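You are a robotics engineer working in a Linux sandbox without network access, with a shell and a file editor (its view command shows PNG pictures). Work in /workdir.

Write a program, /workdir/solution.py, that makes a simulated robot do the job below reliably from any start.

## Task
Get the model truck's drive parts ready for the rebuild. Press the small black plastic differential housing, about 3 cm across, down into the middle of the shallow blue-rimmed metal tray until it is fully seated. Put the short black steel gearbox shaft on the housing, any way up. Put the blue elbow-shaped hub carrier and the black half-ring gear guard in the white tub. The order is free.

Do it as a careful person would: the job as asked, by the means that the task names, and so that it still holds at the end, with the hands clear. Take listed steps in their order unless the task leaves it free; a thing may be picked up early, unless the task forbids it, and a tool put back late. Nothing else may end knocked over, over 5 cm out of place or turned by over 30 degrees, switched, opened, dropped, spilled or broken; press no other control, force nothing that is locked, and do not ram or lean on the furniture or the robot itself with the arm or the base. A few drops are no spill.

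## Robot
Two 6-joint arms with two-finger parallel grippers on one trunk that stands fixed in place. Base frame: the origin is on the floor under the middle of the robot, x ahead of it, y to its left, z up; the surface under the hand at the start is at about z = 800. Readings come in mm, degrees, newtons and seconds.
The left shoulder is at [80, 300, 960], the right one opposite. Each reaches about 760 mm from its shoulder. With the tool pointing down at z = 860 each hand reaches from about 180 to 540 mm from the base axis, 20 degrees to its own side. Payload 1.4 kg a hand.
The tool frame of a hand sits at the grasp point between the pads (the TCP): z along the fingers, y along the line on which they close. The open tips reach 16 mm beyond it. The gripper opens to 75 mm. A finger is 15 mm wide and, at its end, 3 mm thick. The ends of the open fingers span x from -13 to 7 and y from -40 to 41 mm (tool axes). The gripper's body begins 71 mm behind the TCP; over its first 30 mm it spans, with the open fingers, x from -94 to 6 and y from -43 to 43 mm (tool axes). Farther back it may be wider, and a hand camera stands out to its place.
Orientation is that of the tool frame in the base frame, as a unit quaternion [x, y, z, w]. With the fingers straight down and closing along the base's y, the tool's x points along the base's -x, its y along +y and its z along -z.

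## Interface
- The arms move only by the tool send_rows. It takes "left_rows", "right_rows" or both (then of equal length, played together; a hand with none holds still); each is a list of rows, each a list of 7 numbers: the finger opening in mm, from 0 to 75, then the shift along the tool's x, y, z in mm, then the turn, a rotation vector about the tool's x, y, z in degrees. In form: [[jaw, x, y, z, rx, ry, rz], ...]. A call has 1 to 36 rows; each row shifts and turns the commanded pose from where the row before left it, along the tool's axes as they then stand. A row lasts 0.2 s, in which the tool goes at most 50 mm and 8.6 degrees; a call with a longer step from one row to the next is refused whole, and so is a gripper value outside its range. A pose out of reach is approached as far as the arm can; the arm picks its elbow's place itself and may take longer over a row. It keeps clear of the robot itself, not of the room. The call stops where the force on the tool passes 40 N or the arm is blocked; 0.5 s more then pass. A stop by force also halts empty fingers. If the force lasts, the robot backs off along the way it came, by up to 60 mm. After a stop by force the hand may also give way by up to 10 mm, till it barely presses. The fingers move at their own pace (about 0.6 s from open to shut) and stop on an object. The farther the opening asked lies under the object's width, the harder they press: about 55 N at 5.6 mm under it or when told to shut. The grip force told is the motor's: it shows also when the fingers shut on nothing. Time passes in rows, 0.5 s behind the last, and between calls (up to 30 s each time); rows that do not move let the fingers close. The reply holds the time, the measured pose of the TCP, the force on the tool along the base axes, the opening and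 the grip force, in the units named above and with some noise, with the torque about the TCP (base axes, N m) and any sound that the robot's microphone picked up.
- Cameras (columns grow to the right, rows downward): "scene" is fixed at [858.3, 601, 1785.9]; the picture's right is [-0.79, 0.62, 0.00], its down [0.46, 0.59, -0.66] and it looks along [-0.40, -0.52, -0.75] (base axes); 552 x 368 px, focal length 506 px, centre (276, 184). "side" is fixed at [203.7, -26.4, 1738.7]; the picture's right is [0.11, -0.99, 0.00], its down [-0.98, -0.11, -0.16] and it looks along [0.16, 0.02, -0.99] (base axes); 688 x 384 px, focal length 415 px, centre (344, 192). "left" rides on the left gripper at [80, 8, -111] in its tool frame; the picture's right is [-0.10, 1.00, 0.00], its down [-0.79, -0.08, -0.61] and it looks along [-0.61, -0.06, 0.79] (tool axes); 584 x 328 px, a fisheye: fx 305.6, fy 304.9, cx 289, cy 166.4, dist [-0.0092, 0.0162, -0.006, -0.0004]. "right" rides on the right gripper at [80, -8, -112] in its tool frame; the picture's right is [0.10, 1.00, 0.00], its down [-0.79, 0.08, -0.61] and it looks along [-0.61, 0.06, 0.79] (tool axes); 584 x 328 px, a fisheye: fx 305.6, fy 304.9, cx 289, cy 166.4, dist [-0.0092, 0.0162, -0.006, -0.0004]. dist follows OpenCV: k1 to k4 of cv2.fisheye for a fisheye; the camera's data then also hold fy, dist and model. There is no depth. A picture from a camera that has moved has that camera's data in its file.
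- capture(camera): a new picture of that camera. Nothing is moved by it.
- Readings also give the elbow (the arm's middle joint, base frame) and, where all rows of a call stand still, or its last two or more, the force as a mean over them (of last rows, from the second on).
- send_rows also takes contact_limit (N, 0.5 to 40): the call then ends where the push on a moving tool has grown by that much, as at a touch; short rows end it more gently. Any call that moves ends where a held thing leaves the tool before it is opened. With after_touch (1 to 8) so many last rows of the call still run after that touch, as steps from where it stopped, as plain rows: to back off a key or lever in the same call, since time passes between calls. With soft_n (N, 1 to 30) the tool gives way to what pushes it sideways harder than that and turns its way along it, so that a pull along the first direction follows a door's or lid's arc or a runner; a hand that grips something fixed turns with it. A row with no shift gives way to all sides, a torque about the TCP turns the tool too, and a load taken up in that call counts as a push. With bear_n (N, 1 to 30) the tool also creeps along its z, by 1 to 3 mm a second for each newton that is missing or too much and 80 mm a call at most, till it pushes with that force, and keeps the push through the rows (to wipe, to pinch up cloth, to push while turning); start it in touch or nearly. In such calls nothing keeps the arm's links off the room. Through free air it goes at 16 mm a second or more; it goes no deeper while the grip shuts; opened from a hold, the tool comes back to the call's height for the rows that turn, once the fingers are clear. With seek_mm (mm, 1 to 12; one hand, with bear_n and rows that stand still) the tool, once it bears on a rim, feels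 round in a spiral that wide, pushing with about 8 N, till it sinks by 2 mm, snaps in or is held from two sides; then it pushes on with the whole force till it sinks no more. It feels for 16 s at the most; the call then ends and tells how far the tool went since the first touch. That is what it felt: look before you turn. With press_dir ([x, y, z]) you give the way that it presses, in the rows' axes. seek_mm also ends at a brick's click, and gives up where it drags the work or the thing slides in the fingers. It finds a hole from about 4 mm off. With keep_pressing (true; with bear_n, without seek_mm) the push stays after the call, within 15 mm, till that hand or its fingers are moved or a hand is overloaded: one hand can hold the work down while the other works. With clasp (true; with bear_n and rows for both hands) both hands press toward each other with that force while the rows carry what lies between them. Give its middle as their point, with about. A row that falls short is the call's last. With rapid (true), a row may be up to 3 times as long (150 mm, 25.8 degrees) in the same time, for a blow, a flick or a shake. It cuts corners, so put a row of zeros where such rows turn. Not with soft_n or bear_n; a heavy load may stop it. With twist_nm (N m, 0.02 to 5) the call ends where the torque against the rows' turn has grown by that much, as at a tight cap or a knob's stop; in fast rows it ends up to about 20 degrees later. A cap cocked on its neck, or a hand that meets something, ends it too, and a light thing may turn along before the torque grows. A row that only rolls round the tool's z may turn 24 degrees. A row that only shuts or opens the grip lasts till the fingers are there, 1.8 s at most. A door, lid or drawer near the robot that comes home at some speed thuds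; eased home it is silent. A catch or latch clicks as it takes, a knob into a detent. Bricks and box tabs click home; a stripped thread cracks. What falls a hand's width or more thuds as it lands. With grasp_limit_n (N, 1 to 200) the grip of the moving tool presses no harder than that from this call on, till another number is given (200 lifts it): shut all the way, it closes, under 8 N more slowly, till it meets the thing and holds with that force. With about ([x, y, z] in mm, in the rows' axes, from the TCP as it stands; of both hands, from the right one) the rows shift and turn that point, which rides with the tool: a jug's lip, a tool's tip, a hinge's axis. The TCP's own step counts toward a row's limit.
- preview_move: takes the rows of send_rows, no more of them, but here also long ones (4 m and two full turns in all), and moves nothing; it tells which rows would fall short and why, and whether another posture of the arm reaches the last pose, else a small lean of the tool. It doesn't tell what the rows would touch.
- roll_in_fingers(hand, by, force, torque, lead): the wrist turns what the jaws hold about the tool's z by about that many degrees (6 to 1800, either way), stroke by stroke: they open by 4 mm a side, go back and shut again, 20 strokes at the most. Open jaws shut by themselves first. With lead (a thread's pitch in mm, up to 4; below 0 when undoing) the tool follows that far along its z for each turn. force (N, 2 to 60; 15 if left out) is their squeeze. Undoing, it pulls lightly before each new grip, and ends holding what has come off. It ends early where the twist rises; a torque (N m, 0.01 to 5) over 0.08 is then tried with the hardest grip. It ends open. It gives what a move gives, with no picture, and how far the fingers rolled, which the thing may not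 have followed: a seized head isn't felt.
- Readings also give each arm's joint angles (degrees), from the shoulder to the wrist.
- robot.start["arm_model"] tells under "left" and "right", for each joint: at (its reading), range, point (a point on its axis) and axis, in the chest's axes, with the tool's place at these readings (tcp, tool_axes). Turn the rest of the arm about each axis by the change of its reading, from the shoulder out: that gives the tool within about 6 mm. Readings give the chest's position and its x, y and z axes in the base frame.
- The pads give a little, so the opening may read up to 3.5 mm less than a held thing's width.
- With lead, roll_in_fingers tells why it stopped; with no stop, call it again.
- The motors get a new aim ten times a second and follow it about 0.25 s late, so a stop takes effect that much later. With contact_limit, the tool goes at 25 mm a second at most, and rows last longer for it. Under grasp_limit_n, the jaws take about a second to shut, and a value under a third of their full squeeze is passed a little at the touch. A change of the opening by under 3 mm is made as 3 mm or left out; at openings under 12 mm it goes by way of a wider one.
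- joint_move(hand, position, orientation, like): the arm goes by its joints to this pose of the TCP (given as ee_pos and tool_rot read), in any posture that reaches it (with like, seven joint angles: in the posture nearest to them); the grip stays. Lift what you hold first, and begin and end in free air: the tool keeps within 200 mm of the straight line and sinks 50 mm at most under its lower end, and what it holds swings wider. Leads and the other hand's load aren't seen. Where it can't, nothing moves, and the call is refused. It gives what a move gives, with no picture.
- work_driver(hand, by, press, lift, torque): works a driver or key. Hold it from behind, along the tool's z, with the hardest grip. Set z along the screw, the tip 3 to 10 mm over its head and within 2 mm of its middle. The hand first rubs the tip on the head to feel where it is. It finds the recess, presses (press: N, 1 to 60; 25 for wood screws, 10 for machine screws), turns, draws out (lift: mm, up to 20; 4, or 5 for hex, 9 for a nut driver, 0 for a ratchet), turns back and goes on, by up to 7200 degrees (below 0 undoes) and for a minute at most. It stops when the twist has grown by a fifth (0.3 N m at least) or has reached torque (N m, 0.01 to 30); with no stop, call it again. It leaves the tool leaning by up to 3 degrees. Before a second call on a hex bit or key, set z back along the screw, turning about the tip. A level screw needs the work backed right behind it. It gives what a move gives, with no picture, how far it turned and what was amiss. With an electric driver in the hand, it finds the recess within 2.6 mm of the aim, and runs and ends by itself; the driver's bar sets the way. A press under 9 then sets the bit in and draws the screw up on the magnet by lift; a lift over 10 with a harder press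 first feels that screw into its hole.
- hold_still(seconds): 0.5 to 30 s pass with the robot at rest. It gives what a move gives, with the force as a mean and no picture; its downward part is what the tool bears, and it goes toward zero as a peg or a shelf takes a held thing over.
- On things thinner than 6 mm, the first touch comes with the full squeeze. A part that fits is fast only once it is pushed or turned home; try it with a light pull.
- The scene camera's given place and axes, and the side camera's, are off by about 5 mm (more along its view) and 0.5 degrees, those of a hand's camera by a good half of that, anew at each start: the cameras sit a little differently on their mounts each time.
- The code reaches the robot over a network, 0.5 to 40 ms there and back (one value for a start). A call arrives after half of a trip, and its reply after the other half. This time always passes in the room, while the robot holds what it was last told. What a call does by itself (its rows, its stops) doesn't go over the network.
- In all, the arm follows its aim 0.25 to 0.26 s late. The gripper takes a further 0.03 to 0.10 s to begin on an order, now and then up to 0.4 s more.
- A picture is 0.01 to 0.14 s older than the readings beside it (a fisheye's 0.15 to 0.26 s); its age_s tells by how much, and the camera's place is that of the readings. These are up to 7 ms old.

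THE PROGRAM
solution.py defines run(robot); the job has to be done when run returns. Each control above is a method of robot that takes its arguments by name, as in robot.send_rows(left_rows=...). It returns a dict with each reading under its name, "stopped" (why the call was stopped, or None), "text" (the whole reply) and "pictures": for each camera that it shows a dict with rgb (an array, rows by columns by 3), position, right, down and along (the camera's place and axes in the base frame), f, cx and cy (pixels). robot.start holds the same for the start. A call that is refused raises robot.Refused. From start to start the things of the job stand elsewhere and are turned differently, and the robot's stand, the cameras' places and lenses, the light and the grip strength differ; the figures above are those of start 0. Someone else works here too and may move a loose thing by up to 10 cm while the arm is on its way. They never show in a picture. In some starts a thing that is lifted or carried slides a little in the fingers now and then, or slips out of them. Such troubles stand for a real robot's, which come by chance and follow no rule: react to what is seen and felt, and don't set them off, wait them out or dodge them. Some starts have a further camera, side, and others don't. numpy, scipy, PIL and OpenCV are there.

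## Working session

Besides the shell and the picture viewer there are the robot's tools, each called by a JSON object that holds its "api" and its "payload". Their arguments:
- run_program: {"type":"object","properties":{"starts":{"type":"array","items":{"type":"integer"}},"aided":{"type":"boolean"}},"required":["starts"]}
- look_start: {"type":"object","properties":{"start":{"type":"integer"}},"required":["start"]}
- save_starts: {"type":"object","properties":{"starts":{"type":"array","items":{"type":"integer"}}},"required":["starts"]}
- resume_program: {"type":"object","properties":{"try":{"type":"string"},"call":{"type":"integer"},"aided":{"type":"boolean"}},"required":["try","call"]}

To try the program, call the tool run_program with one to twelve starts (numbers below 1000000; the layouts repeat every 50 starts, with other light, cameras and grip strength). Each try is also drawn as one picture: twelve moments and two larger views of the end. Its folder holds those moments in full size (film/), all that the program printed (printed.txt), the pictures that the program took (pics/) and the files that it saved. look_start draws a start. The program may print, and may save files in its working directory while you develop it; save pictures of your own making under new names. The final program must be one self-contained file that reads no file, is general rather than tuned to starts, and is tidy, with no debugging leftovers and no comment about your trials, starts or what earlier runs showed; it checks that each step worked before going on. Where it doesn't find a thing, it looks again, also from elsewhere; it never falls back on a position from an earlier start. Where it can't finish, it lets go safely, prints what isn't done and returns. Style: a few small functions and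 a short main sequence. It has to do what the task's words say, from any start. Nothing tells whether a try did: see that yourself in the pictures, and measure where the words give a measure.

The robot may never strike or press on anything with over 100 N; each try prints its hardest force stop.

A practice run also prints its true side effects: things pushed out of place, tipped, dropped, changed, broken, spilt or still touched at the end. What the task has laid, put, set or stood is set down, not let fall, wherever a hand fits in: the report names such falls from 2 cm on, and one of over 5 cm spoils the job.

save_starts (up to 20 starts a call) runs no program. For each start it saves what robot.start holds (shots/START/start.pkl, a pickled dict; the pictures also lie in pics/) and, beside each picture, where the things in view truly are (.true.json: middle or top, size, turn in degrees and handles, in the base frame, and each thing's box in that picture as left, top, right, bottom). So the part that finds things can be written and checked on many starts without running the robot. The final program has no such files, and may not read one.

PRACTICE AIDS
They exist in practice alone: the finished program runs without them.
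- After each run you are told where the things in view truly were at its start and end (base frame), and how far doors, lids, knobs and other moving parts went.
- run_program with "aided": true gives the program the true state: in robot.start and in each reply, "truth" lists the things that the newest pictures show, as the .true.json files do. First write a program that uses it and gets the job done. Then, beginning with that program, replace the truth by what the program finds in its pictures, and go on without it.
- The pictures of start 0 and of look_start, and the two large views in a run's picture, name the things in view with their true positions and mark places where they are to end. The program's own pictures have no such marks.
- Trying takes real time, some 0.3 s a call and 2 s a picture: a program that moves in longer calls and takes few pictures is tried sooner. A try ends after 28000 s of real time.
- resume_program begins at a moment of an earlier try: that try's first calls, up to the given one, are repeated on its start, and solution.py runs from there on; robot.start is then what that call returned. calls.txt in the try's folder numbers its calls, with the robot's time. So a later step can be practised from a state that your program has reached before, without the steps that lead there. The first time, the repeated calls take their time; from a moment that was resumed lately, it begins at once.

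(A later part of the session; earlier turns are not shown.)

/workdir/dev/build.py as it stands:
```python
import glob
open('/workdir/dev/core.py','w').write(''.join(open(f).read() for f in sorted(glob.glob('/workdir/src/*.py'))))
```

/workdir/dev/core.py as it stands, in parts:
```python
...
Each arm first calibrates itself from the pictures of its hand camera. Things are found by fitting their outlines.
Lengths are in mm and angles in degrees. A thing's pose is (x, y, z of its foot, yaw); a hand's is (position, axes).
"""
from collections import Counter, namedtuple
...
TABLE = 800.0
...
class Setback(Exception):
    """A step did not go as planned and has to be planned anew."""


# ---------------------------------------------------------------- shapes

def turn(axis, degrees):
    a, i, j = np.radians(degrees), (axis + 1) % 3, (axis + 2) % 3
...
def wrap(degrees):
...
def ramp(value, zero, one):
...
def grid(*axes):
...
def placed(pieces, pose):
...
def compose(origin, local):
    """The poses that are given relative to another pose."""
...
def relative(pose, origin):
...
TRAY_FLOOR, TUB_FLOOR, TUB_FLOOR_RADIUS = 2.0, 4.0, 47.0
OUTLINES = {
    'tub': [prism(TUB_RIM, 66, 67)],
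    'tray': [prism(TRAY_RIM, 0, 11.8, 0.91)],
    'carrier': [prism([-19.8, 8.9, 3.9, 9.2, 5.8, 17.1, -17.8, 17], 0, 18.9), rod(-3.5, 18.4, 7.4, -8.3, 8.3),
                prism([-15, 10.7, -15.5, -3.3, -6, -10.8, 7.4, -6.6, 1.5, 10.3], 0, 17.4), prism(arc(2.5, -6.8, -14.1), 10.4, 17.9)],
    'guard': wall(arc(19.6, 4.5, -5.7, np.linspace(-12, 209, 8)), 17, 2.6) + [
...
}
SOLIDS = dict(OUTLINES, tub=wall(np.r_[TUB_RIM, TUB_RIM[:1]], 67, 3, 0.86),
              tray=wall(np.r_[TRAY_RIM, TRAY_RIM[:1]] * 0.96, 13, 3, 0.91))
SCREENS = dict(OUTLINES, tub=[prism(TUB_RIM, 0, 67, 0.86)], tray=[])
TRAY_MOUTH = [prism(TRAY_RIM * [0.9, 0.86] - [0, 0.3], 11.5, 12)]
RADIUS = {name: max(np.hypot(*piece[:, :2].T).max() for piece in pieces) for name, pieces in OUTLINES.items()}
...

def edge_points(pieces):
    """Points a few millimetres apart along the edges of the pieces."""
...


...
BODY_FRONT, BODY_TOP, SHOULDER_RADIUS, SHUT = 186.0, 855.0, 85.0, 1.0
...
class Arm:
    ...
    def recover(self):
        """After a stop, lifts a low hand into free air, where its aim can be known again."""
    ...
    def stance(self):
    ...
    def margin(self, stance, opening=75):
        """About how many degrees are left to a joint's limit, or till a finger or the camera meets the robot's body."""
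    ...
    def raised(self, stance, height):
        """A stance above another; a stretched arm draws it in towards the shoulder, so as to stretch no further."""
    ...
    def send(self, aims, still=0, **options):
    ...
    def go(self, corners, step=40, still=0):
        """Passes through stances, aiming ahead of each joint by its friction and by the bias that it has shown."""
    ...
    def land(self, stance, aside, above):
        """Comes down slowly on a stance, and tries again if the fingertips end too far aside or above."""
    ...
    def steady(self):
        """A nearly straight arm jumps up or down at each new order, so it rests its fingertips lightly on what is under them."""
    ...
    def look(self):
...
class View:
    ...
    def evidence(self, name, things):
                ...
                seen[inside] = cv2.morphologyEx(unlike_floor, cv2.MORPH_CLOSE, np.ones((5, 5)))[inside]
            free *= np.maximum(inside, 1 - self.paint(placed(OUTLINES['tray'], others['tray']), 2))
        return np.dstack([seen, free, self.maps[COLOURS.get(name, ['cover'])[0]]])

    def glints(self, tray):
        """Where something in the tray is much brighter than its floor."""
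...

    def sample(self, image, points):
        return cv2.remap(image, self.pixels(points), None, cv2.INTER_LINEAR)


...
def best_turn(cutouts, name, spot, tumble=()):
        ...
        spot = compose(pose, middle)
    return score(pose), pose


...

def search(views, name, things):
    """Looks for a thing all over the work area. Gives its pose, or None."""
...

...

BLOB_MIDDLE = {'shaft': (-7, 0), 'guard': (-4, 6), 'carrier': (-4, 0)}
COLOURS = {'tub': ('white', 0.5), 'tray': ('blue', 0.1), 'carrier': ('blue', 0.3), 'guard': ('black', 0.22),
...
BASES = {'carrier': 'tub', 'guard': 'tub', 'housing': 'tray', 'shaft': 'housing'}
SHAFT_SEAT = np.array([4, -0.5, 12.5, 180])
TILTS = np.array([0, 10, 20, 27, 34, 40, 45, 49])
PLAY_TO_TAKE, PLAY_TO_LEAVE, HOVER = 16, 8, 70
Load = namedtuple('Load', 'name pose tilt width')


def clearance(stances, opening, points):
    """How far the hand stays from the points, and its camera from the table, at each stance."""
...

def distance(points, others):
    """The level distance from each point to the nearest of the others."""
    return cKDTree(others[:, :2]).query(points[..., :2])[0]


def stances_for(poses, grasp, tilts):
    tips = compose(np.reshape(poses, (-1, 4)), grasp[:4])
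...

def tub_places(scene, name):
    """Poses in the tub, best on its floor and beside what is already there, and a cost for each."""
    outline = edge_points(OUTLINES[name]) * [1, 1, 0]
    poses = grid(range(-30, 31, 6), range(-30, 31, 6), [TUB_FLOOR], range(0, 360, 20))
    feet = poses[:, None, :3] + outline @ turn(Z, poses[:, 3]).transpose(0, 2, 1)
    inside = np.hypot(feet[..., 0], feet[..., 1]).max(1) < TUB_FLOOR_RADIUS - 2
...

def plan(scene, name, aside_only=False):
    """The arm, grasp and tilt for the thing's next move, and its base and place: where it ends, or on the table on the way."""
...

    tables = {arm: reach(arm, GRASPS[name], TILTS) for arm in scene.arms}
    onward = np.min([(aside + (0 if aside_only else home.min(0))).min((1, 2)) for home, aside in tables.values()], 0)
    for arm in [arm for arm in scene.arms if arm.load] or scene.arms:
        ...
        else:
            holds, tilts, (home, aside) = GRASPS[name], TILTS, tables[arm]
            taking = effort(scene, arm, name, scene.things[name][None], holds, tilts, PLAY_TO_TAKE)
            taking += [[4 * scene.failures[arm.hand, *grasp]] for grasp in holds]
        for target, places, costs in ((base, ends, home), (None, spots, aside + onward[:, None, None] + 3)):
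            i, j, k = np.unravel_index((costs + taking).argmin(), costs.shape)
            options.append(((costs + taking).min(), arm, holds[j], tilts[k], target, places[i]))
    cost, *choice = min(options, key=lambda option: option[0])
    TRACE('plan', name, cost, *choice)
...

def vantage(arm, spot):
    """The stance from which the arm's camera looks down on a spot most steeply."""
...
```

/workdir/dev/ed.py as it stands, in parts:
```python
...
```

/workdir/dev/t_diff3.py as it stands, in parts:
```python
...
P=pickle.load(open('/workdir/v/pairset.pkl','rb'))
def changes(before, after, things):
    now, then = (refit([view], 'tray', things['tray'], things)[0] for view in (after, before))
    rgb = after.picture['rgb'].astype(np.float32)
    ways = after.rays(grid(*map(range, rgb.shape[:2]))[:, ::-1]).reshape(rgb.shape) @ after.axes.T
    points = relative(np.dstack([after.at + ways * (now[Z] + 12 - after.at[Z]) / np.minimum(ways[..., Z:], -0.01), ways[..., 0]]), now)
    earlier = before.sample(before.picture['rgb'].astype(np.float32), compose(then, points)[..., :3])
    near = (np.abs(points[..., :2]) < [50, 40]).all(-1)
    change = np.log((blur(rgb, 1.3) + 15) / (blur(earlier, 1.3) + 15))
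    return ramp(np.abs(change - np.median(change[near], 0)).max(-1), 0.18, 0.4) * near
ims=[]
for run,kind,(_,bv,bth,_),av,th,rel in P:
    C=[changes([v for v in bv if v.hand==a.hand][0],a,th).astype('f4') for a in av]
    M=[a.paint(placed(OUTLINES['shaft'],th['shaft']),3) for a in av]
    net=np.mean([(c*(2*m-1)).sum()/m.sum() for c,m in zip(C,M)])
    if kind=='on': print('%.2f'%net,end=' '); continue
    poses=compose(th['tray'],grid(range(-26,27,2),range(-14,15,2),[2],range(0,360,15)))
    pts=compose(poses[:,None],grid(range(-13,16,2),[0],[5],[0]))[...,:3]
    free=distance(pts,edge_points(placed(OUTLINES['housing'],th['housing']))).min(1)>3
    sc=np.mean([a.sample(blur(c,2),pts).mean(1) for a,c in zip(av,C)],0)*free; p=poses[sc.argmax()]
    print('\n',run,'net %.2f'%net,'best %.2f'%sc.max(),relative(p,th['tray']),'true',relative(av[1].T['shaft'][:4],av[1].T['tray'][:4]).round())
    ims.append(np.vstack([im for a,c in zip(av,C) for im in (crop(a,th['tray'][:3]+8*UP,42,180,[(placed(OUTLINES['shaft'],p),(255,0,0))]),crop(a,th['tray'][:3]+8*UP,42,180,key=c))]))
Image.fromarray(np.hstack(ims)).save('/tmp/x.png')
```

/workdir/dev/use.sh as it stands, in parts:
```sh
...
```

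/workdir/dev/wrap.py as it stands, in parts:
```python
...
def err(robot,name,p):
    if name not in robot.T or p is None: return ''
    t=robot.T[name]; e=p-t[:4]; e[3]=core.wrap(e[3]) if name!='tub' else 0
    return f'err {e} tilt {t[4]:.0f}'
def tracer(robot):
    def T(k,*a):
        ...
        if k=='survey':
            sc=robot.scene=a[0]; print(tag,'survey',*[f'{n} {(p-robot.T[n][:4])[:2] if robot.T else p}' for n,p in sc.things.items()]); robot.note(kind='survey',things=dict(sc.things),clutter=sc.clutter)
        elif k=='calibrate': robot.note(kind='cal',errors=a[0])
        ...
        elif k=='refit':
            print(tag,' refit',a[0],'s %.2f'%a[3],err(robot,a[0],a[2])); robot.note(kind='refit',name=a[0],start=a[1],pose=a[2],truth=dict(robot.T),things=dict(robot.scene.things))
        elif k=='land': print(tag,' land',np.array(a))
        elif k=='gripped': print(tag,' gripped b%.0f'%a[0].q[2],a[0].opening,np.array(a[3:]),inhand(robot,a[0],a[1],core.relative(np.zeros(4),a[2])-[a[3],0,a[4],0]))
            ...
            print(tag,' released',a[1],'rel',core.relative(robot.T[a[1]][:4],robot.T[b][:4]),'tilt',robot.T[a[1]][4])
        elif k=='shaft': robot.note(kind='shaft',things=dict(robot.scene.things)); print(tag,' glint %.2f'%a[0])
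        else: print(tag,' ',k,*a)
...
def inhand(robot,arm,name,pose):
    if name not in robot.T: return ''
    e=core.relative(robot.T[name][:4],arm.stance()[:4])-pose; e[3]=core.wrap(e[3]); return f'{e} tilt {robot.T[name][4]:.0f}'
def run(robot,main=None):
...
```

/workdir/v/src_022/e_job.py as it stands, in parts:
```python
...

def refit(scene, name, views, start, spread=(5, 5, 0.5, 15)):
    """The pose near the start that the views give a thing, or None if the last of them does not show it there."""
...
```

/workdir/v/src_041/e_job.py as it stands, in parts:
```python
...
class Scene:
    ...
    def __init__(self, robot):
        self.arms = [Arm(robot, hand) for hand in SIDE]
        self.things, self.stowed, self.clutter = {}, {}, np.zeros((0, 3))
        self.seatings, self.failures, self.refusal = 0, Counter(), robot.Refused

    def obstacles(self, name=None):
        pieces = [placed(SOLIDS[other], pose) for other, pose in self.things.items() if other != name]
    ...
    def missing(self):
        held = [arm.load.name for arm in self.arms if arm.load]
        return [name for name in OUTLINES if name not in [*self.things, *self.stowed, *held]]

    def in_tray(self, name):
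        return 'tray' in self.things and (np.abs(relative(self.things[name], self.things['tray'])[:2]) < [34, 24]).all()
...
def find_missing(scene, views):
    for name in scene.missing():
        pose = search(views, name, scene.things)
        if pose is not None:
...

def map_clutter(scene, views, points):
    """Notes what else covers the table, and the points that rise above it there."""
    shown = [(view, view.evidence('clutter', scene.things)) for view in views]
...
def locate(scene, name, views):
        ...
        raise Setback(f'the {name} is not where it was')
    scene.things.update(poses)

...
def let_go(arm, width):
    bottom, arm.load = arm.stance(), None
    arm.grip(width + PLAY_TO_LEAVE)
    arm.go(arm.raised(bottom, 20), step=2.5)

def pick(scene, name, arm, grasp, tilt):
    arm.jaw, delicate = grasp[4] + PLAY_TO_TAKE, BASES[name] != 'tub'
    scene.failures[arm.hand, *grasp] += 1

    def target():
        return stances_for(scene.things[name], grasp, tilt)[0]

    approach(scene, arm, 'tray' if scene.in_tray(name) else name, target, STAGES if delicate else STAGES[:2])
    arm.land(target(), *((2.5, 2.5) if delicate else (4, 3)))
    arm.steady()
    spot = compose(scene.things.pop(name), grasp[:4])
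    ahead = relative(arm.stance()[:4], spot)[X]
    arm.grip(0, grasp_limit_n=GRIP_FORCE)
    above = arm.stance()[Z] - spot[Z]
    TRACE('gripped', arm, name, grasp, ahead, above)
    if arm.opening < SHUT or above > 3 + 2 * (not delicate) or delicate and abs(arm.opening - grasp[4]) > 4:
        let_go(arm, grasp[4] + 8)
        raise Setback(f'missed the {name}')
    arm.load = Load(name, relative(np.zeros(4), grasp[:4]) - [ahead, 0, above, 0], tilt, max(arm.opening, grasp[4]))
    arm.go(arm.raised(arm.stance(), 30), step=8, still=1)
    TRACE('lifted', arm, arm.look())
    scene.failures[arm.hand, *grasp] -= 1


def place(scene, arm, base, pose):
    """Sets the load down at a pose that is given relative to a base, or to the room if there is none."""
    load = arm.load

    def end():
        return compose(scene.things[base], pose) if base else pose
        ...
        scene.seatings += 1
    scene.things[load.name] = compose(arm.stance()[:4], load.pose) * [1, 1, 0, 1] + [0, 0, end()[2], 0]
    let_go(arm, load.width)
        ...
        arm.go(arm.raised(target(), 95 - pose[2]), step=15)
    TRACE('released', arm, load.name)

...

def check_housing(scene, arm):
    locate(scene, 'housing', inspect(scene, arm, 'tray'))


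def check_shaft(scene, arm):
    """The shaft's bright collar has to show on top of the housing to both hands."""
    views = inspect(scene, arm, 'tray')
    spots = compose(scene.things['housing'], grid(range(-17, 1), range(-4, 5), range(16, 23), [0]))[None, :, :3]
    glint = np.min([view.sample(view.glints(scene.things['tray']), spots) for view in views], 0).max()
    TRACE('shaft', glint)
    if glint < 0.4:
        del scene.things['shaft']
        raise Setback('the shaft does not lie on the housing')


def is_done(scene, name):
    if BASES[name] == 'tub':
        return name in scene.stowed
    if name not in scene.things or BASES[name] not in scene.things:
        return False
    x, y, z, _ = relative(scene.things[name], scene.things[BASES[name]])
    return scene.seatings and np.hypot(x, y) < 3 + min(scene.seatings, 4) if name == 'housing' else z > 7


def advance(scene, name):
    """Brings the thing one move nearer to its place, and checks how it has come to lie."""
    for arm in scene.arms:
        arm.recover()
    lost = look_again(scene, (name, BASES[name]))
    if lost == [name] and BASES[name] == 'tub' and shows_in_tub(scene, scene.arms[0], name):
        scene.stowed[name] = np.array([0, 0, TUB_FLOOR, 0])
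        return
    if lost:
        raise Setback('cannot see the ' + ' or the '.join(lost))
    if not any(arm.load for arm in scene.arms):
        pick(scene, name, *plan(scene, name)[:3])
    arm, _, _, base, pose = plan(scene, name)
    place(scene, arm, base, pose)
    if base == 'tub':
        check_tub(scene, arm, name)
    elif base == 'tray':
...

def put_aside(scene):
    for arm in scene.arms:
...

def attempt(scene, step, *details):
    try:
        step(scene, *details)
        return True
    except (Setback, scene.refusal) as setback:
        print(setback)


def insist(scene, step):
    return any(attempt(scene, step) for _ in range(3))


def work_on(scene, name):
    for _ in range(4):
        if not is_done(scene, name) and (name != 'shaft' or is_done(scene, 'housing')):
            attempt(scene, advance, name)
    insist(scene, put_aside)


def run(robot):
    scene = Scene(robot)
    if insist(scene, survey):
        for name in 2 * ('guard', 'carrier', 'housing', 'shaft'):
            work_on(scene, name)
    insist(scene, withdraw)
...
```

View /tmp/x.png

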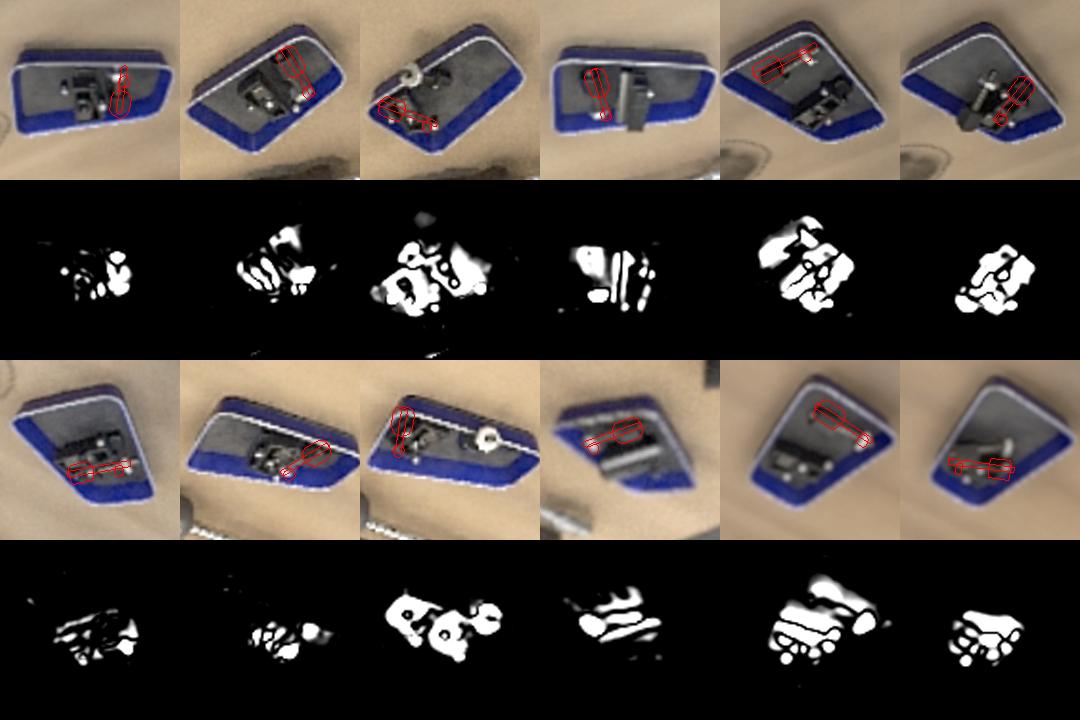

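```bash
cd /workdir/dev && python - <<'EOF'
from ed import *
# ---- shapes
sub(A,'''Lengths are in mm and angles in degrees. A thing's pose is (x, y, z of its foot, yaw); a hand's is (position, axes).
''','''Lengths are in mm and angles in degrees. A hand's pose is (position, axes). A thing's pose is (x, y, z of its foot, yaw);
that of a tumbled thing goes on with its roll and pitch about its middle.
''')
sub(A,'''SOLIDS = dict(''','''TUMBLES = {'housing': [(66, 0), (180, 0), (246, 0)],
           **dict.fromkeys(('carrier', 'guard'), [(0, 0), (180, 0), (90, 0), (-100, 0), (0, 90), (0, -90)])}
SHAFT_SEAT = np.array([4, -0.5, 12.5, 180])
SOLIDS = dict(''')
sub(A,"tray=[])\n","tray=[],\n               housing=OUTLINES['housing'] + placed(OUTLINES['shaft'], SHAFT_SEAT))\n")
sub(A,'''def edge_points(''','''def distance(points, others):
    """The level distance from each point to the nearest of the others."""
    return cKDTree(others[:, :2]).query(points[..., :2])[0]


def edge_points(''')
between(D,'def distance(','def stances_for','')
sub(D,"SHAFT_SEAT = np.array([4, -0.5, 12.5, 180])\n","")
# ---- seeing
between(C,'    def glints(','    def sample(','')
sub(C,"            free *= np.maximum(inside, 1","            free *= np.maximum(inside * (name != 'shaft'), 1")
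between(C,'def search(','def refit(','''def search(views, name, things, tumbles):
    """Looks all over the work area for a thing, upright or tumbled in one of these ways. Gives its pose, or None."""
    shown = [(view, view.evidence(name, things)) for view in views]
    height = np.vstack(OUTLINES[name])[:, 2].mean()
    points = grid(np.arange(140, 790, 3), np.arange(-360, 360, 3), [TABLE + height]).reshape(-1, 240, 3)
    (seen, _, colour), size = mosaic(shown, points), RADIUS[name] / 9
    blobs = (blur(seen, size) - 1.3 * blur(seen, 2.5 * size)) * np.sqrt(blur(colour, 2.5 * size))
    peaks = (blobs == cv2.dilate(blobs, np.ones((9, 9)))) & (blobs > 0.003) & (np.abs(points[..., 1]) < 340)
    score, pose = MATCH[name], None
    for spot in [np.array([x, y, TABLE, 0]) for x, y, _ in points[peaks][np.argsort(-blobs[peaks])[:8]]]:
        if score > 0.15:
            cutouts = patches(shown, name, spot, 4)
            matches = [best_turn(cutouts, name, spot)]
            matches += [best_turn(cutouts, name, spot, tumble) for tumble in tumbles if matches[0][0] < 0.6]
            score, pose = min((score, pose), *matches, key=lambda pair: pair[0])
    TRACE('search', name, score, pose)
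    return pose if pose is None else fit(patches(shown, name, pose, 6), name, pose)


''')
sub(C,"    return score(pose), pose\n","    return score(pose) * (1.2 if tumble else 1), pose\n")
sub(C,'''BLOB_MIDDLE = {''','''def changes(before, after, things):
    """Where the tray looks different in a view than in an earlier one from about the same place."""
    then, now = (refit([view], 'tray', things['tray'], things)[0] for view in (before, after))
    rgb = after.picture['rgb'].astype(np.float32)
    ways = after.rays(grid(*map(range, rgb.shape[:2]))[:, ::-1]).reshape(rgb.shape) @ after.axes.T
    at_rim = after.at + ways * (now[Z] + 12 - after.at[Z]) / np.minimum(ways[..., Z:], -0.01)
    local = (at_rim - now[:3]) @ turn(Z, now[3])
    earlier = before.sample(before.picture['rgb'].astype(np.float32), placed([local], then)[0])
    change, near = np.log((blur(rgb, 1.3) + 15) / (blur(earlier, 1.3) + 15)), (np.abs(local[..., :2]) < [50, 40]).all(-1)
    return ramp(np.abs(change - np.median(change[near], 0)).max(-1), 0.18, 0.4) * near


def shaft_in_tray(views, changed, things):
    """The pose of the shaft that explains the changes in the views: on the housing, or else beside it; or None."""
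    seat = compose(things['housing'], SHAFT_SEAT)
    masks = [view.paint(placed(OUTLINES['shaft'], seat), 3) for view in views]
    on_seat = np.mean([(change * (2 * mask - 1)).sum() / mask.sum() for change, mask in zip(changed, masks)])
    poses = compose(things['tray'], grid(range(-26, 27, 2), range(-14, 15, 2), [TRAY_FLOOR], range(0, 180, 15), [0], [0]))
    axes = compose(poses[:, None], grid(range(-14, 15, 2), [0], [5], [0]))[..., :3]
    beside = np.mean([view.sample(blur(change, 2), axes).mean(1) for view, change in zip(views, changed)], 0)
    beside *= distance(axes, edge_points(placed(OUTLINES['housing'], things['housing']))).min(1) > 3
    TRACE('shaft', on_seat, beside.max(), poses[beside.argmax()])
    if on_seat > 0.06:
        return seat
    return poses[beside.argmax()] if beside.max() > 0.35 else None


BLOB_MIDDLE = {''')
# ---- planning
sub(D,'''def clearance(''','''def grasps_for(name, tumble):
    """A thing's usual grasps, or if it has tumbled, grasps across its middle; the housing's ends let it be rolled."""
    if not len(tumble):
        return GRASPS[name]
    if name == 'shaft':
        return grasps(*[(2, aside, 4, 0, 0) for aside in (-4, 0, 4)])
    points, rows = np.vstack(placed(OUTLINES[name], np.r_[0, 0, 0, 0, tumble])), []
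    for heading in [90] if name == 'housing' else range(0, 180, 15):
        across = turn(Z, heading)[:2, Y]
        low, high = np.percentile(points[:, :2] @ across, [0, 100])
        rows.append((*across * (low + high) / 2, points[:, Z].mean() - 2, heading, high - low))
    return grasps(*sorted(rows, key=lambda row: row[4])[:5])


def clearance(''')
sub(D,"TILTS = np.array([0, 10, 20, 27, 34, 40, 45, 49])\n","TILTS = np.array([0, 10, 20, 27, 34, 40, 45, 49])\nROLLING_TILTS = np.r_[-26, -18, -10, TILTS]\n")
between(D,'def tub_places','    feet = poses','''def tub_places(scene, name):
    """Poses in the tub, best on its floor and beside what is already there, and a cost for each."""
    outline = edge_points(placed(OUTLINES[name], np.r_[0, 0, 0, 0, scene.tumble(name)])) * [1, 1, 0]
    poses = grid(range(-30, 31, 6), range(-30, 31, 6), [TUB_FLOOR], range(0, 360, 20))
''')
sub(D,'''    tables = {arm: reach(arm, GRASPS[name], TILTS) for arm in scene.arms}
''','''    usual = grasps_for(name, scene.tumble(name))
    tables = {arm: reach(arm, usual, TILTS) for arm in scene.arms}
''')
between(D,"            holds, tilts, (home, aside) = GRASPS","        for target, places",'''            holds, tilts, taking, (home, aside) = usual, TILTS, effort_to_take(scene, arm, name, usual, TILTS), tables[arm]
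''')
sub(D,'''def tub_places''','''def effort_to_take(scene, arm, name, holds, tilts):
    failures = [[4 * scene.failures[arm.hand, *grasp]] for grasp in holds]
    return effort(scene, arm, name, scene.things[name][None], holds, tilts, PLAY_TO_TAKE) + failures


def tub_places''')
sub(D,'''def vantage(''','''def plan_rescue(scene, name):
    """The arm, grasp and tilt to take a tumbled thing with, and the tilt that sets it down as nearly upright as can be."""
    holds, spots, options = grasps_for(name, scene.tumble(name)), free_places(scene, name), []
    heading, tipping = np.radians(holds[:, 3, None, None]), ROLLING_TILTS - ROLLING_TILTS[:, None]
    off_upright = np.hypot(wrap(scene.tumble(name)[0] + np.sin(heading) * tipping), np.cos(heading) * tipping)
    for arm in scene.arms:
        taking = effort_to_take(scene, arm, name, holds, ROLLING_TILTS)[0]
        leaving = effort(scene, arm, name, spots, holds, ROLLING_TILTS, PLAY_TO_LEAVE).min(0)
        costs = taking[:, :, None] + leaving[:, None] + 0.3 * off_upright
        j, k, m = np.unravel_index(costs.argmin(), costs.shape)
        options.append((costs.min(), arm, holds[j], ROLLING_TILTS[k], ROLLING_TILTS[m]))
    return cheapest(options, name)


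def vantage(''')
between(D,"    cost, *choice = min(options","def plan_rescue",'''    return cheapest(options, name)


''')
sub(D,'''def plan(scene''','''def cheapest(options, name):
    cost, *choice = min(options, key=lambda option: option[0])
    TRACE('plan', name, cost, *choice)
    if np.isinf(cost):
        raise Setback(f'the {name} cannot be brought to the {BASES[name]}')
    return choice


def plan(scene''')
# ---- job
between(J,"        self.things, self.stowed","    def obstacles",'''        self.things, self.stowed, self.handled, self.clutter = {}, {}, set(), np.zeros((0, 3))
        self.seatings, self.seated_views, self.failures, self.refusal = 0, {}, Counter(), robot.Refused

    def loads(self):
        return {arm.load.name: arm.load.pose for arm in self.arms if arm.load}

    def tumble(self, name):
        return {**self.things, **self.loads()}[name][4:]

''')
between(J,"        held = [arm.load.name","    def in_tray",'''        return [name for name in OUTLINES if name not in [*self.things, *self.stowed, *self.loads()]]

''')
sub(J,"search(views, name, scene.things)","search(views, name, scene.things, TUMBLES.get(name, []) if name in scene.handled else [])")
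sub(J,"    map_clutter(scene, views, points)\n    TRACE","    look_again(scene, OUTLINES)\n    map_clutter(scene, views, points)\n    TRACE")
sub(J,"    scene.things.update(poses)","    scene.things.update(poses, **{name: new})")
between(J,"def pick(","def place(",'''def pick(scene, name, arm, grasp, tilt):
    tumble = scene.tumble(name)
    arm.jaw, delicate = min(grasp[4] + PLAY_TO_TAKE, 75), BASES[name] != 'tub'
    scene.failures[arm.hand, *grasp] += 1

    def target():
        return stances_for(scene.things[name], grasp, tilt)[0]

    approach(scene, arm, 'tray' if scene.in_tray(name) else name, target, STAGES if delicate else STAGES[:2])
    scene.handled.add(name)
    arm.land(target(), *((2.5, 2.5) if delicate else (4, 3)))
    arm.steady()
    spot = compose(scene.things.pop(name), grasp[:4])
    ahead = relative(arm.stance()[:4], spot)[X]
    arm.grip(0, grasp_limit_n=GRIP_FORCE)
    above = arm.stance()[Z] - spot[Z]
    TRACE('gripped', arm, name, grasp, ahead, above)
    badly_held = above > 3.5 or abs(arm.opening - grasp[4]) > 4 if delicate and not len(tumble) else above > 5
    if arm.opening < SHUT or badly_held:
        let_go(arm, grasp[4] + 8)
        raise Setback(f'missed the {name}')
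    pose = np.r_[relative(np.zeros(4), grasp[:4]) - [ahead, 0, above, 0], tumble]
    arm.load = Load(name, pose, tilt, max(arm.opening, grasp[4]))
    arm.go(arm.raised(arm.stance(), 30), step=8, still=1)
    TRACE('lifted', arm, arm.look())
    scene.failures[arm.hand, *grasp] -= 1


''')
sub(J,"    arm.grip(width + PLAY_TO_LEAVE)","    arm.grip(min(width + PLAY_TO_LEAVE, 75))")
between(J,"    scene.things[load.name] = compose","    TRACE('released'",'''    rest = compose(arm.stance()[:4], load.pose)
    rest[Z] = TABLE + TUB_FLOOR if base == 'tub' else end()[Z]
    if base == 'tub':
        scene.stowed[load.name] = relative(rest, scene.things[base])
    elif len(rest) == 4 and base != 'housing':
        scene.things[load.name] = rest
    let_go(arm, load.width)
    if base == 'tub':
        arm.go(arm.raised(target(), 95 - pose[2]), step=15)
''')
between(J,"def check_housing","def put_aside",'''def check_housing(scene, arm):
    views = inspect(scene, arm, 'tray')
    scene.seated_views = {view.hand: view for view in views}
    locate(scene, 'housing', views)


def check_shaft(scene, arm):
    """Finds the shaft by how the tray has changed since the housing was seated."""
    views = inspect(scene, arm, 'tray')
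    pose = shaft_in_tray(views, [changes(scene.seated_views[view.hand], view, scene.things) for view in views], scene.things)
    if pose is not None:
        scene.things['shaft'] = pose


def is_done(scene, name):
    if BASES[name] == 'tub':
        return name in scene.stowed
    if name not in scene.things or BASES[name] not in scene.things or len(scene.tumble(name)):
        return False
    x, y, z, _ = relative(scene.things[name], scene.things[BASES[name]])
    return scene.seatings and np.hypot(x, y) < 3 + min(scene.seatings, 4) if name == 'housing' else z > 7


def find(scene, name):
    """Makes sure that the thing and its base are known. What is not on the table may lie in the tub or the tray."""
    if look_again(scene, (name, BASES[name])) == [name]:
        if name == 'shaft':
            check_shaft(scene, scene.arms[0])
        elif BASES[name] == 'tub' and shows_in_tub(scene, scene.arms[0], name):
            scene.stowed[name] = np.array([0, 0, TUB_FLOOR, 0])
    for lost in {name, BASES[name]} & set(scene.missing()):
        raise Lost(f'cannot see the {lost}')


def rescue(scene, name):
    """Puts a tumbled housing or a fallen shaft on bare table, and rolls the housing towards upright on the way."""
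    if not scene.loads():
        arm, grasp, tilt, new_tilt = plan_rescue(scene, name)
        pick(scene, name, arm, grasp, tilt)
        arm.load, scene.seatings = arm.load._replace(tilt=new_tilt), 0
    put_aside(scene)


def advance(scene, name):
    """Brings the thing one move nearer to its place, and checks how it has come to lie."""
    find(scene, name)
    if is_done(scene, name):
        return
    if BASES[name] != 'tub' and len(scene.tumble(name)):
        return rescue(scene, name)
    if not scene.loads():
        pick(scene, name, *plan(scene, name)[:3])
    arm, _, _, base, pose = plan(scene, name)
    place(scene, arm, base, pose)
    if base == 'tub':
        check_tub(scene, arm, name)
    elif base == 'tray':
        check_housing(scene, arm)
    elif base == 'housing':
        check_shaft(scene, arm)


''')
between(J,"def attempt(","def run(",'''def attempt(scene, step, *details):
    """Runs a step with both arms in a known state. Gives what set it back, or None."""
    try:
        for arm in scene.arms:
            arm.recover()
        step(scene, *details)
    except (Setback, scene.refusal) as setback:
        print(setback)
        return setback


def insist(scene, step):
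    return not all(attempt(scene, step) for _ in range(3))


def work_on(scene, name):
    for _ in range(6):
        waits = name == 'shaft' and not is_done(scene, 'housing')
        if waits or is_done(scene, name) or isinstance(attempt(scene, advance, name), Lost):
            break
    insist(scene, put_aside)


''')
sub(J,"for name in 2 * (","for name in 3 * (")
sub(A,'''planned anew."""
''','''planned anew."""


class Lost(Setback):
    """A thing cannot be seen from anywhere."""
''')
# ---- dev wrapper
W='/workdir/dev/wrap.py'
sub(W,"e=p-t[:4];","e=p[:4]-t[:4];")
sub(W,"{(p-robot.T[n][:4])[:2] if robot.T else p}","{(p[:4]-robot.T[n][:4])[:2] if robot.T else p}")
sub(W,"arm.stance()[:4])-pose;","arm.stance()[:4])-pose[:4];")
sub(W,"print(tag,' glint %.2f'%a[0])","print(tag,' shaft seat %.2f beside %.2f'%a[:2],core.relative(a[2],robot.scene.things['tray'])[[0,1,3]],'true',core.relative(robot.T['shaft'][:4],robot.T['tray'][:4]) if robot.T else '')")
sub(W,"things=dict(robot.scene.things))\n        elif k=='land'","things=dict(robot.scene.things))\n        elif k=='land'")
EOF
python build.py && python -c "import core" && grep -n "scene=" wrap.py | head -3; sed -n '/^def place(/,/^def shows/p' ../src/e_job.py; cat t_false.py
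```

```text
35:            sc=robot.scene=a[0]; print(tag,'survey',*[f'{n} {(p[:4]-robot.T[n][:4])[:2] if robot.T else p}' for n,p in sc.things.items()]); robot.note(kind='survey',things=dict(sc.things),clutter=sc.clutter)
def place(scene, arm, base, pose):
    """Sets the load down at a pose that is given relative to a base, or to the room if there is none."""
    load = arm.load

    def end():
        return compose(scene.things[base], pose) if base else pose

    def target():
        return stances_for(end(), relative(np.zeros(4), load.pose), load.tilt)[0] + [0, 0, 2 * (base == 'tray'), 0, 0]

    if base == 'tub':
        locate(scene, base, [look_from(scene, arm, vantage(arm, scene.things[base]))])
        approach(scene, arm, base, target, [95 - pose[2]])
        arm.land(target(), 4, 4)
    else:
        approach(scene, arm, 'tray' if base == 'housing' else base, target, STAGES if base else STAGES[1:2])
        arm.land(target(), 1.3 if base else 6, 1.5 if base == 'housing' else 3)
    TRACE('placed', arm, load.name)
    if base == 'tray':
        arm.press(PRESS_FORCE)
        scene.seatings += 1
    rest = compose(arm.stance()[:4], load.pose)
    rest[Z] = TABLE + TUB_FLOOR if base == 'tub' else end()[Z]
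    if base == 'tub':
        scene.stowed[load.name] = relative(rest, scene.things[base])
    elif len(rest) == 4 and base != 'housing':
        scene.things[load.name] = rest
    let_go(arm, load.width)
    if base == 'tub':
        arm.go(arm.raised(target(), 95 - pose[2]), step=15)
    TRACE('released', arm, load.name)


def shows_in_tub(scene, arm, name):
from t_find import *
from data import show
J=pickle.load(open('v/joint.pkl','rb')); rows=[]
for n in (0,1,2,3,5,7):
    arms,V,T,pts=J[n]
    for v in V: v.maps=v.colour_maps()
    r1=[]
    for name in ('housing','shaft'):
        th={k:T[k] for k in list(OUTLINES)[:list(OUTLINES).index(name)]}
        S.clear(); search(V,name,th); sc,pose=[k for k in S[0] if np.hypot(*(k[1]-T[name])[:2])>12][0]
        shown=[(v,v.evidence(name,th)) for v in V]; P=patches(shown,name,pose,5); print(n,name,sc,pose.round(),len(P))
        for p in (P+P[-1:]*5)[:5]:
            v=[v for v in V if v.at is p.at][0]
            im=cv2.remap(v.picture['rgb'],cv2.resize(v.pixels(p.points),(170,170)),None,cv2.INTER_CUBIC); cv2.putText(im,'%.2f'%p.compare(name,pose)[0],(2,14),0,.5,(255,0,0))
            im[...,2]=np.maximum(im[...,2],cv2.resize(1-p.free,(170,170))*200); r1.append(im)
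    rows+=[r1]
show(rows)
```

```bash
cd /workdir/dev && python - <<'EOF'
from ed import *
sub(J,'''    tumble = scene.tumble(name)
    arm.jaw''','''    tumble, from_tray = scene.tumble(name), scene.in_tray(name)
    arm.jaw''')
sub(J,"'tray' if scene.in_tray(name) else name, target","'tray' if from_tray else name, target")
sub(J,"    arm.go(arm.raised(arm.stance(), 30), step=8, still=1)\n","    if from_tray:\n        scene.seated_views = {}\n    arm.go(arm.raised(arm.stance(), 30), step=8, still=1)\n")
sub(J,"return scene.seatings and np.hypot","return scene.seated_views and np.hypot")
sub(J,"        arm.load, scene.seatings = arm.load._replace(tilt=new_tilt), 0\n","        arm.load = arm.load._replace(tilt=new_tilt)\n")
EOF
cat > faults.py <<'EOF'
"""fault injection for practice"""
import os, re, numpy as np, wrap, core
def number(): return int(re.search(r'start(\d+)',os.getcwd())[1])
def only(names):
    def main(robot):
        scene=core.Scene(robot); core.insist(scene,core.survey)
        for name in 3*names: core.work_on(scene,name)
        core.insist(scene,core.withdraw)
        for name in names: print(f'The {name} is', 'in its place.' if core.is_done(scene, name) else 'NOT in its place.')
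    return main
def slack(arm):
    """lets the load slip the way the gripper does"""
    w=arm.opening; arm.load=None; arm.jaw=w+3.2; arm.send([arm.aim],still=1); arm.jaw=0.; arm.send([arm.aim],still=1)
def shaft_off(robot):
    """the first laying of the shaft goes wrong"""
    n=number(); place=core.place
    off=[(0,6.5,5,0),(0,-6.5,5,0),(3,7,5,15),(-3,-7,5,-15)][n%4]; state=[0]
    def bad(scene,arm,base,pose):
        if base=='housing' and not state[0]: state[0]=1; pose=pose+off; print('FAULT',off)
        place(scene,arm,base,pose)
    core.place=bad
    try: wrap.run(robot,only(('housing','shaft')))
    finally: core.place=place
def tumbling(names):
    """each thing is dropped till it has tumbled"""
    def run(robot):
        pick=core.pick; count=core.Counter(); rng=np.random.default_rng(number())
        def bad(scene,name,arm,grasp,tilt):
            r=arm.robot
            if r.T[name][4]>12 and count[name]<9: count[name]=9; print('TUMBLED',name,r.T[name][4])
            pick(scene,name,arm,grasp,tilt)
            if count[name]<3:
                count[name]+=1; s=arm.stance(); s[2]=800+grasp[2]+rng.choice([35,50,70])
                s[4]=s[4]+30 if s[4]<25 else s[4]-30*(arm.margin(s-[0,0,0,0,30])>3)
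                arm.go(s,step=10,still=1); slack(arm); raise core.Setback('FAULT dropped '+name)
        core.pick=bad
        try: wrap.run(robot,only(names))
        finally: core.pick=pick
    return run
tumble_housing=tumbling(('housing',)); tumble_tub=tumbling(('guard','carrier'))
EOF
cat > t_false2.py <<'EOF'
from rep import *
for run in sys.argv[1:]:
    arms,V,N=replay(run); th=[k for i,k in N if k['kind']=='survey'][0]; out=[]
    for name in ('guard','carrier','housing'):
        things={k:p for k,p in th['things'].items() if k!=name}; S=[]; core.TRACE=lambda *a:S.append(a)
        SCREENS['x']=OUTLINES[name]; things['x']=th['things'][name]; old=MATCH[name]; MATCH[name]=.6; t0=time.time()
        for vs in (V[3:5],V[:24]):
            search(vs,name,things,TUMBLES[name]); p=S[-1][3]
            out.append('%s %.2f'%(name,S[-1][2])+('' if p is None or S[-1][2]>.4 else ' %s d%.0f'%(p.round(),distance(p,th['clutter']))))
        MATCH[name]=old; out.append('%.0fs'%(time.time()-t0))
    print(run,' | '.join(out))
EOF
(python t_false2.py 037_start27 037_start31 036_start16 > /tmp/a.txt 2>&1 &  python t_false2.py 037_start33 036_start19 035_start12 > /tmp/b.txt 2>&1; wait); cat /tmp/a.txt /tmp/b.txt
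```

```text
037_start27 guard 0.45 | guard 0.43 | 29s | carrier 0.60 | carrier 0.60 | 2s | housing 0.56 | housing 0.60 | 4s
037_start31 guard 0.50 | guard 0.45 | 23s | carrier 0.60 | carrier 0.58 | 7s | housing 0.54 | housing 0.44 | 6s
036_start16 guard 0.42 | guard 0.40 | 45s | carrier 0.49 | carrier 0.60 | 5s | housing 0.44 | housing 0.50 | 9s
037_start33 guard 0.45 | guard 0.45 | 44s | carrier 0.60 | carrier 0.60 | 2s | housing 0.58 | housing 0.58 | 6s
036_start19 guard 0.47 | guard 0.41 | 28s | carrier 0.60 | carrier 0.56 | 6s | housing 0.60 | housing 0.38 [ 694. -314.  800.  443.] d2 | 4s
035_start12 guard 0.38 [ 767. -258.  800.  323.] d2 | guard 0.46 | 40s | carrier 0.60 | carrier 0.60 | 2s | housing 0.41 | housing 0.48 | 6s
```

```bash
cd /workdir && dev/use.sh faults tumble_housing
```

```text
(no output)
```

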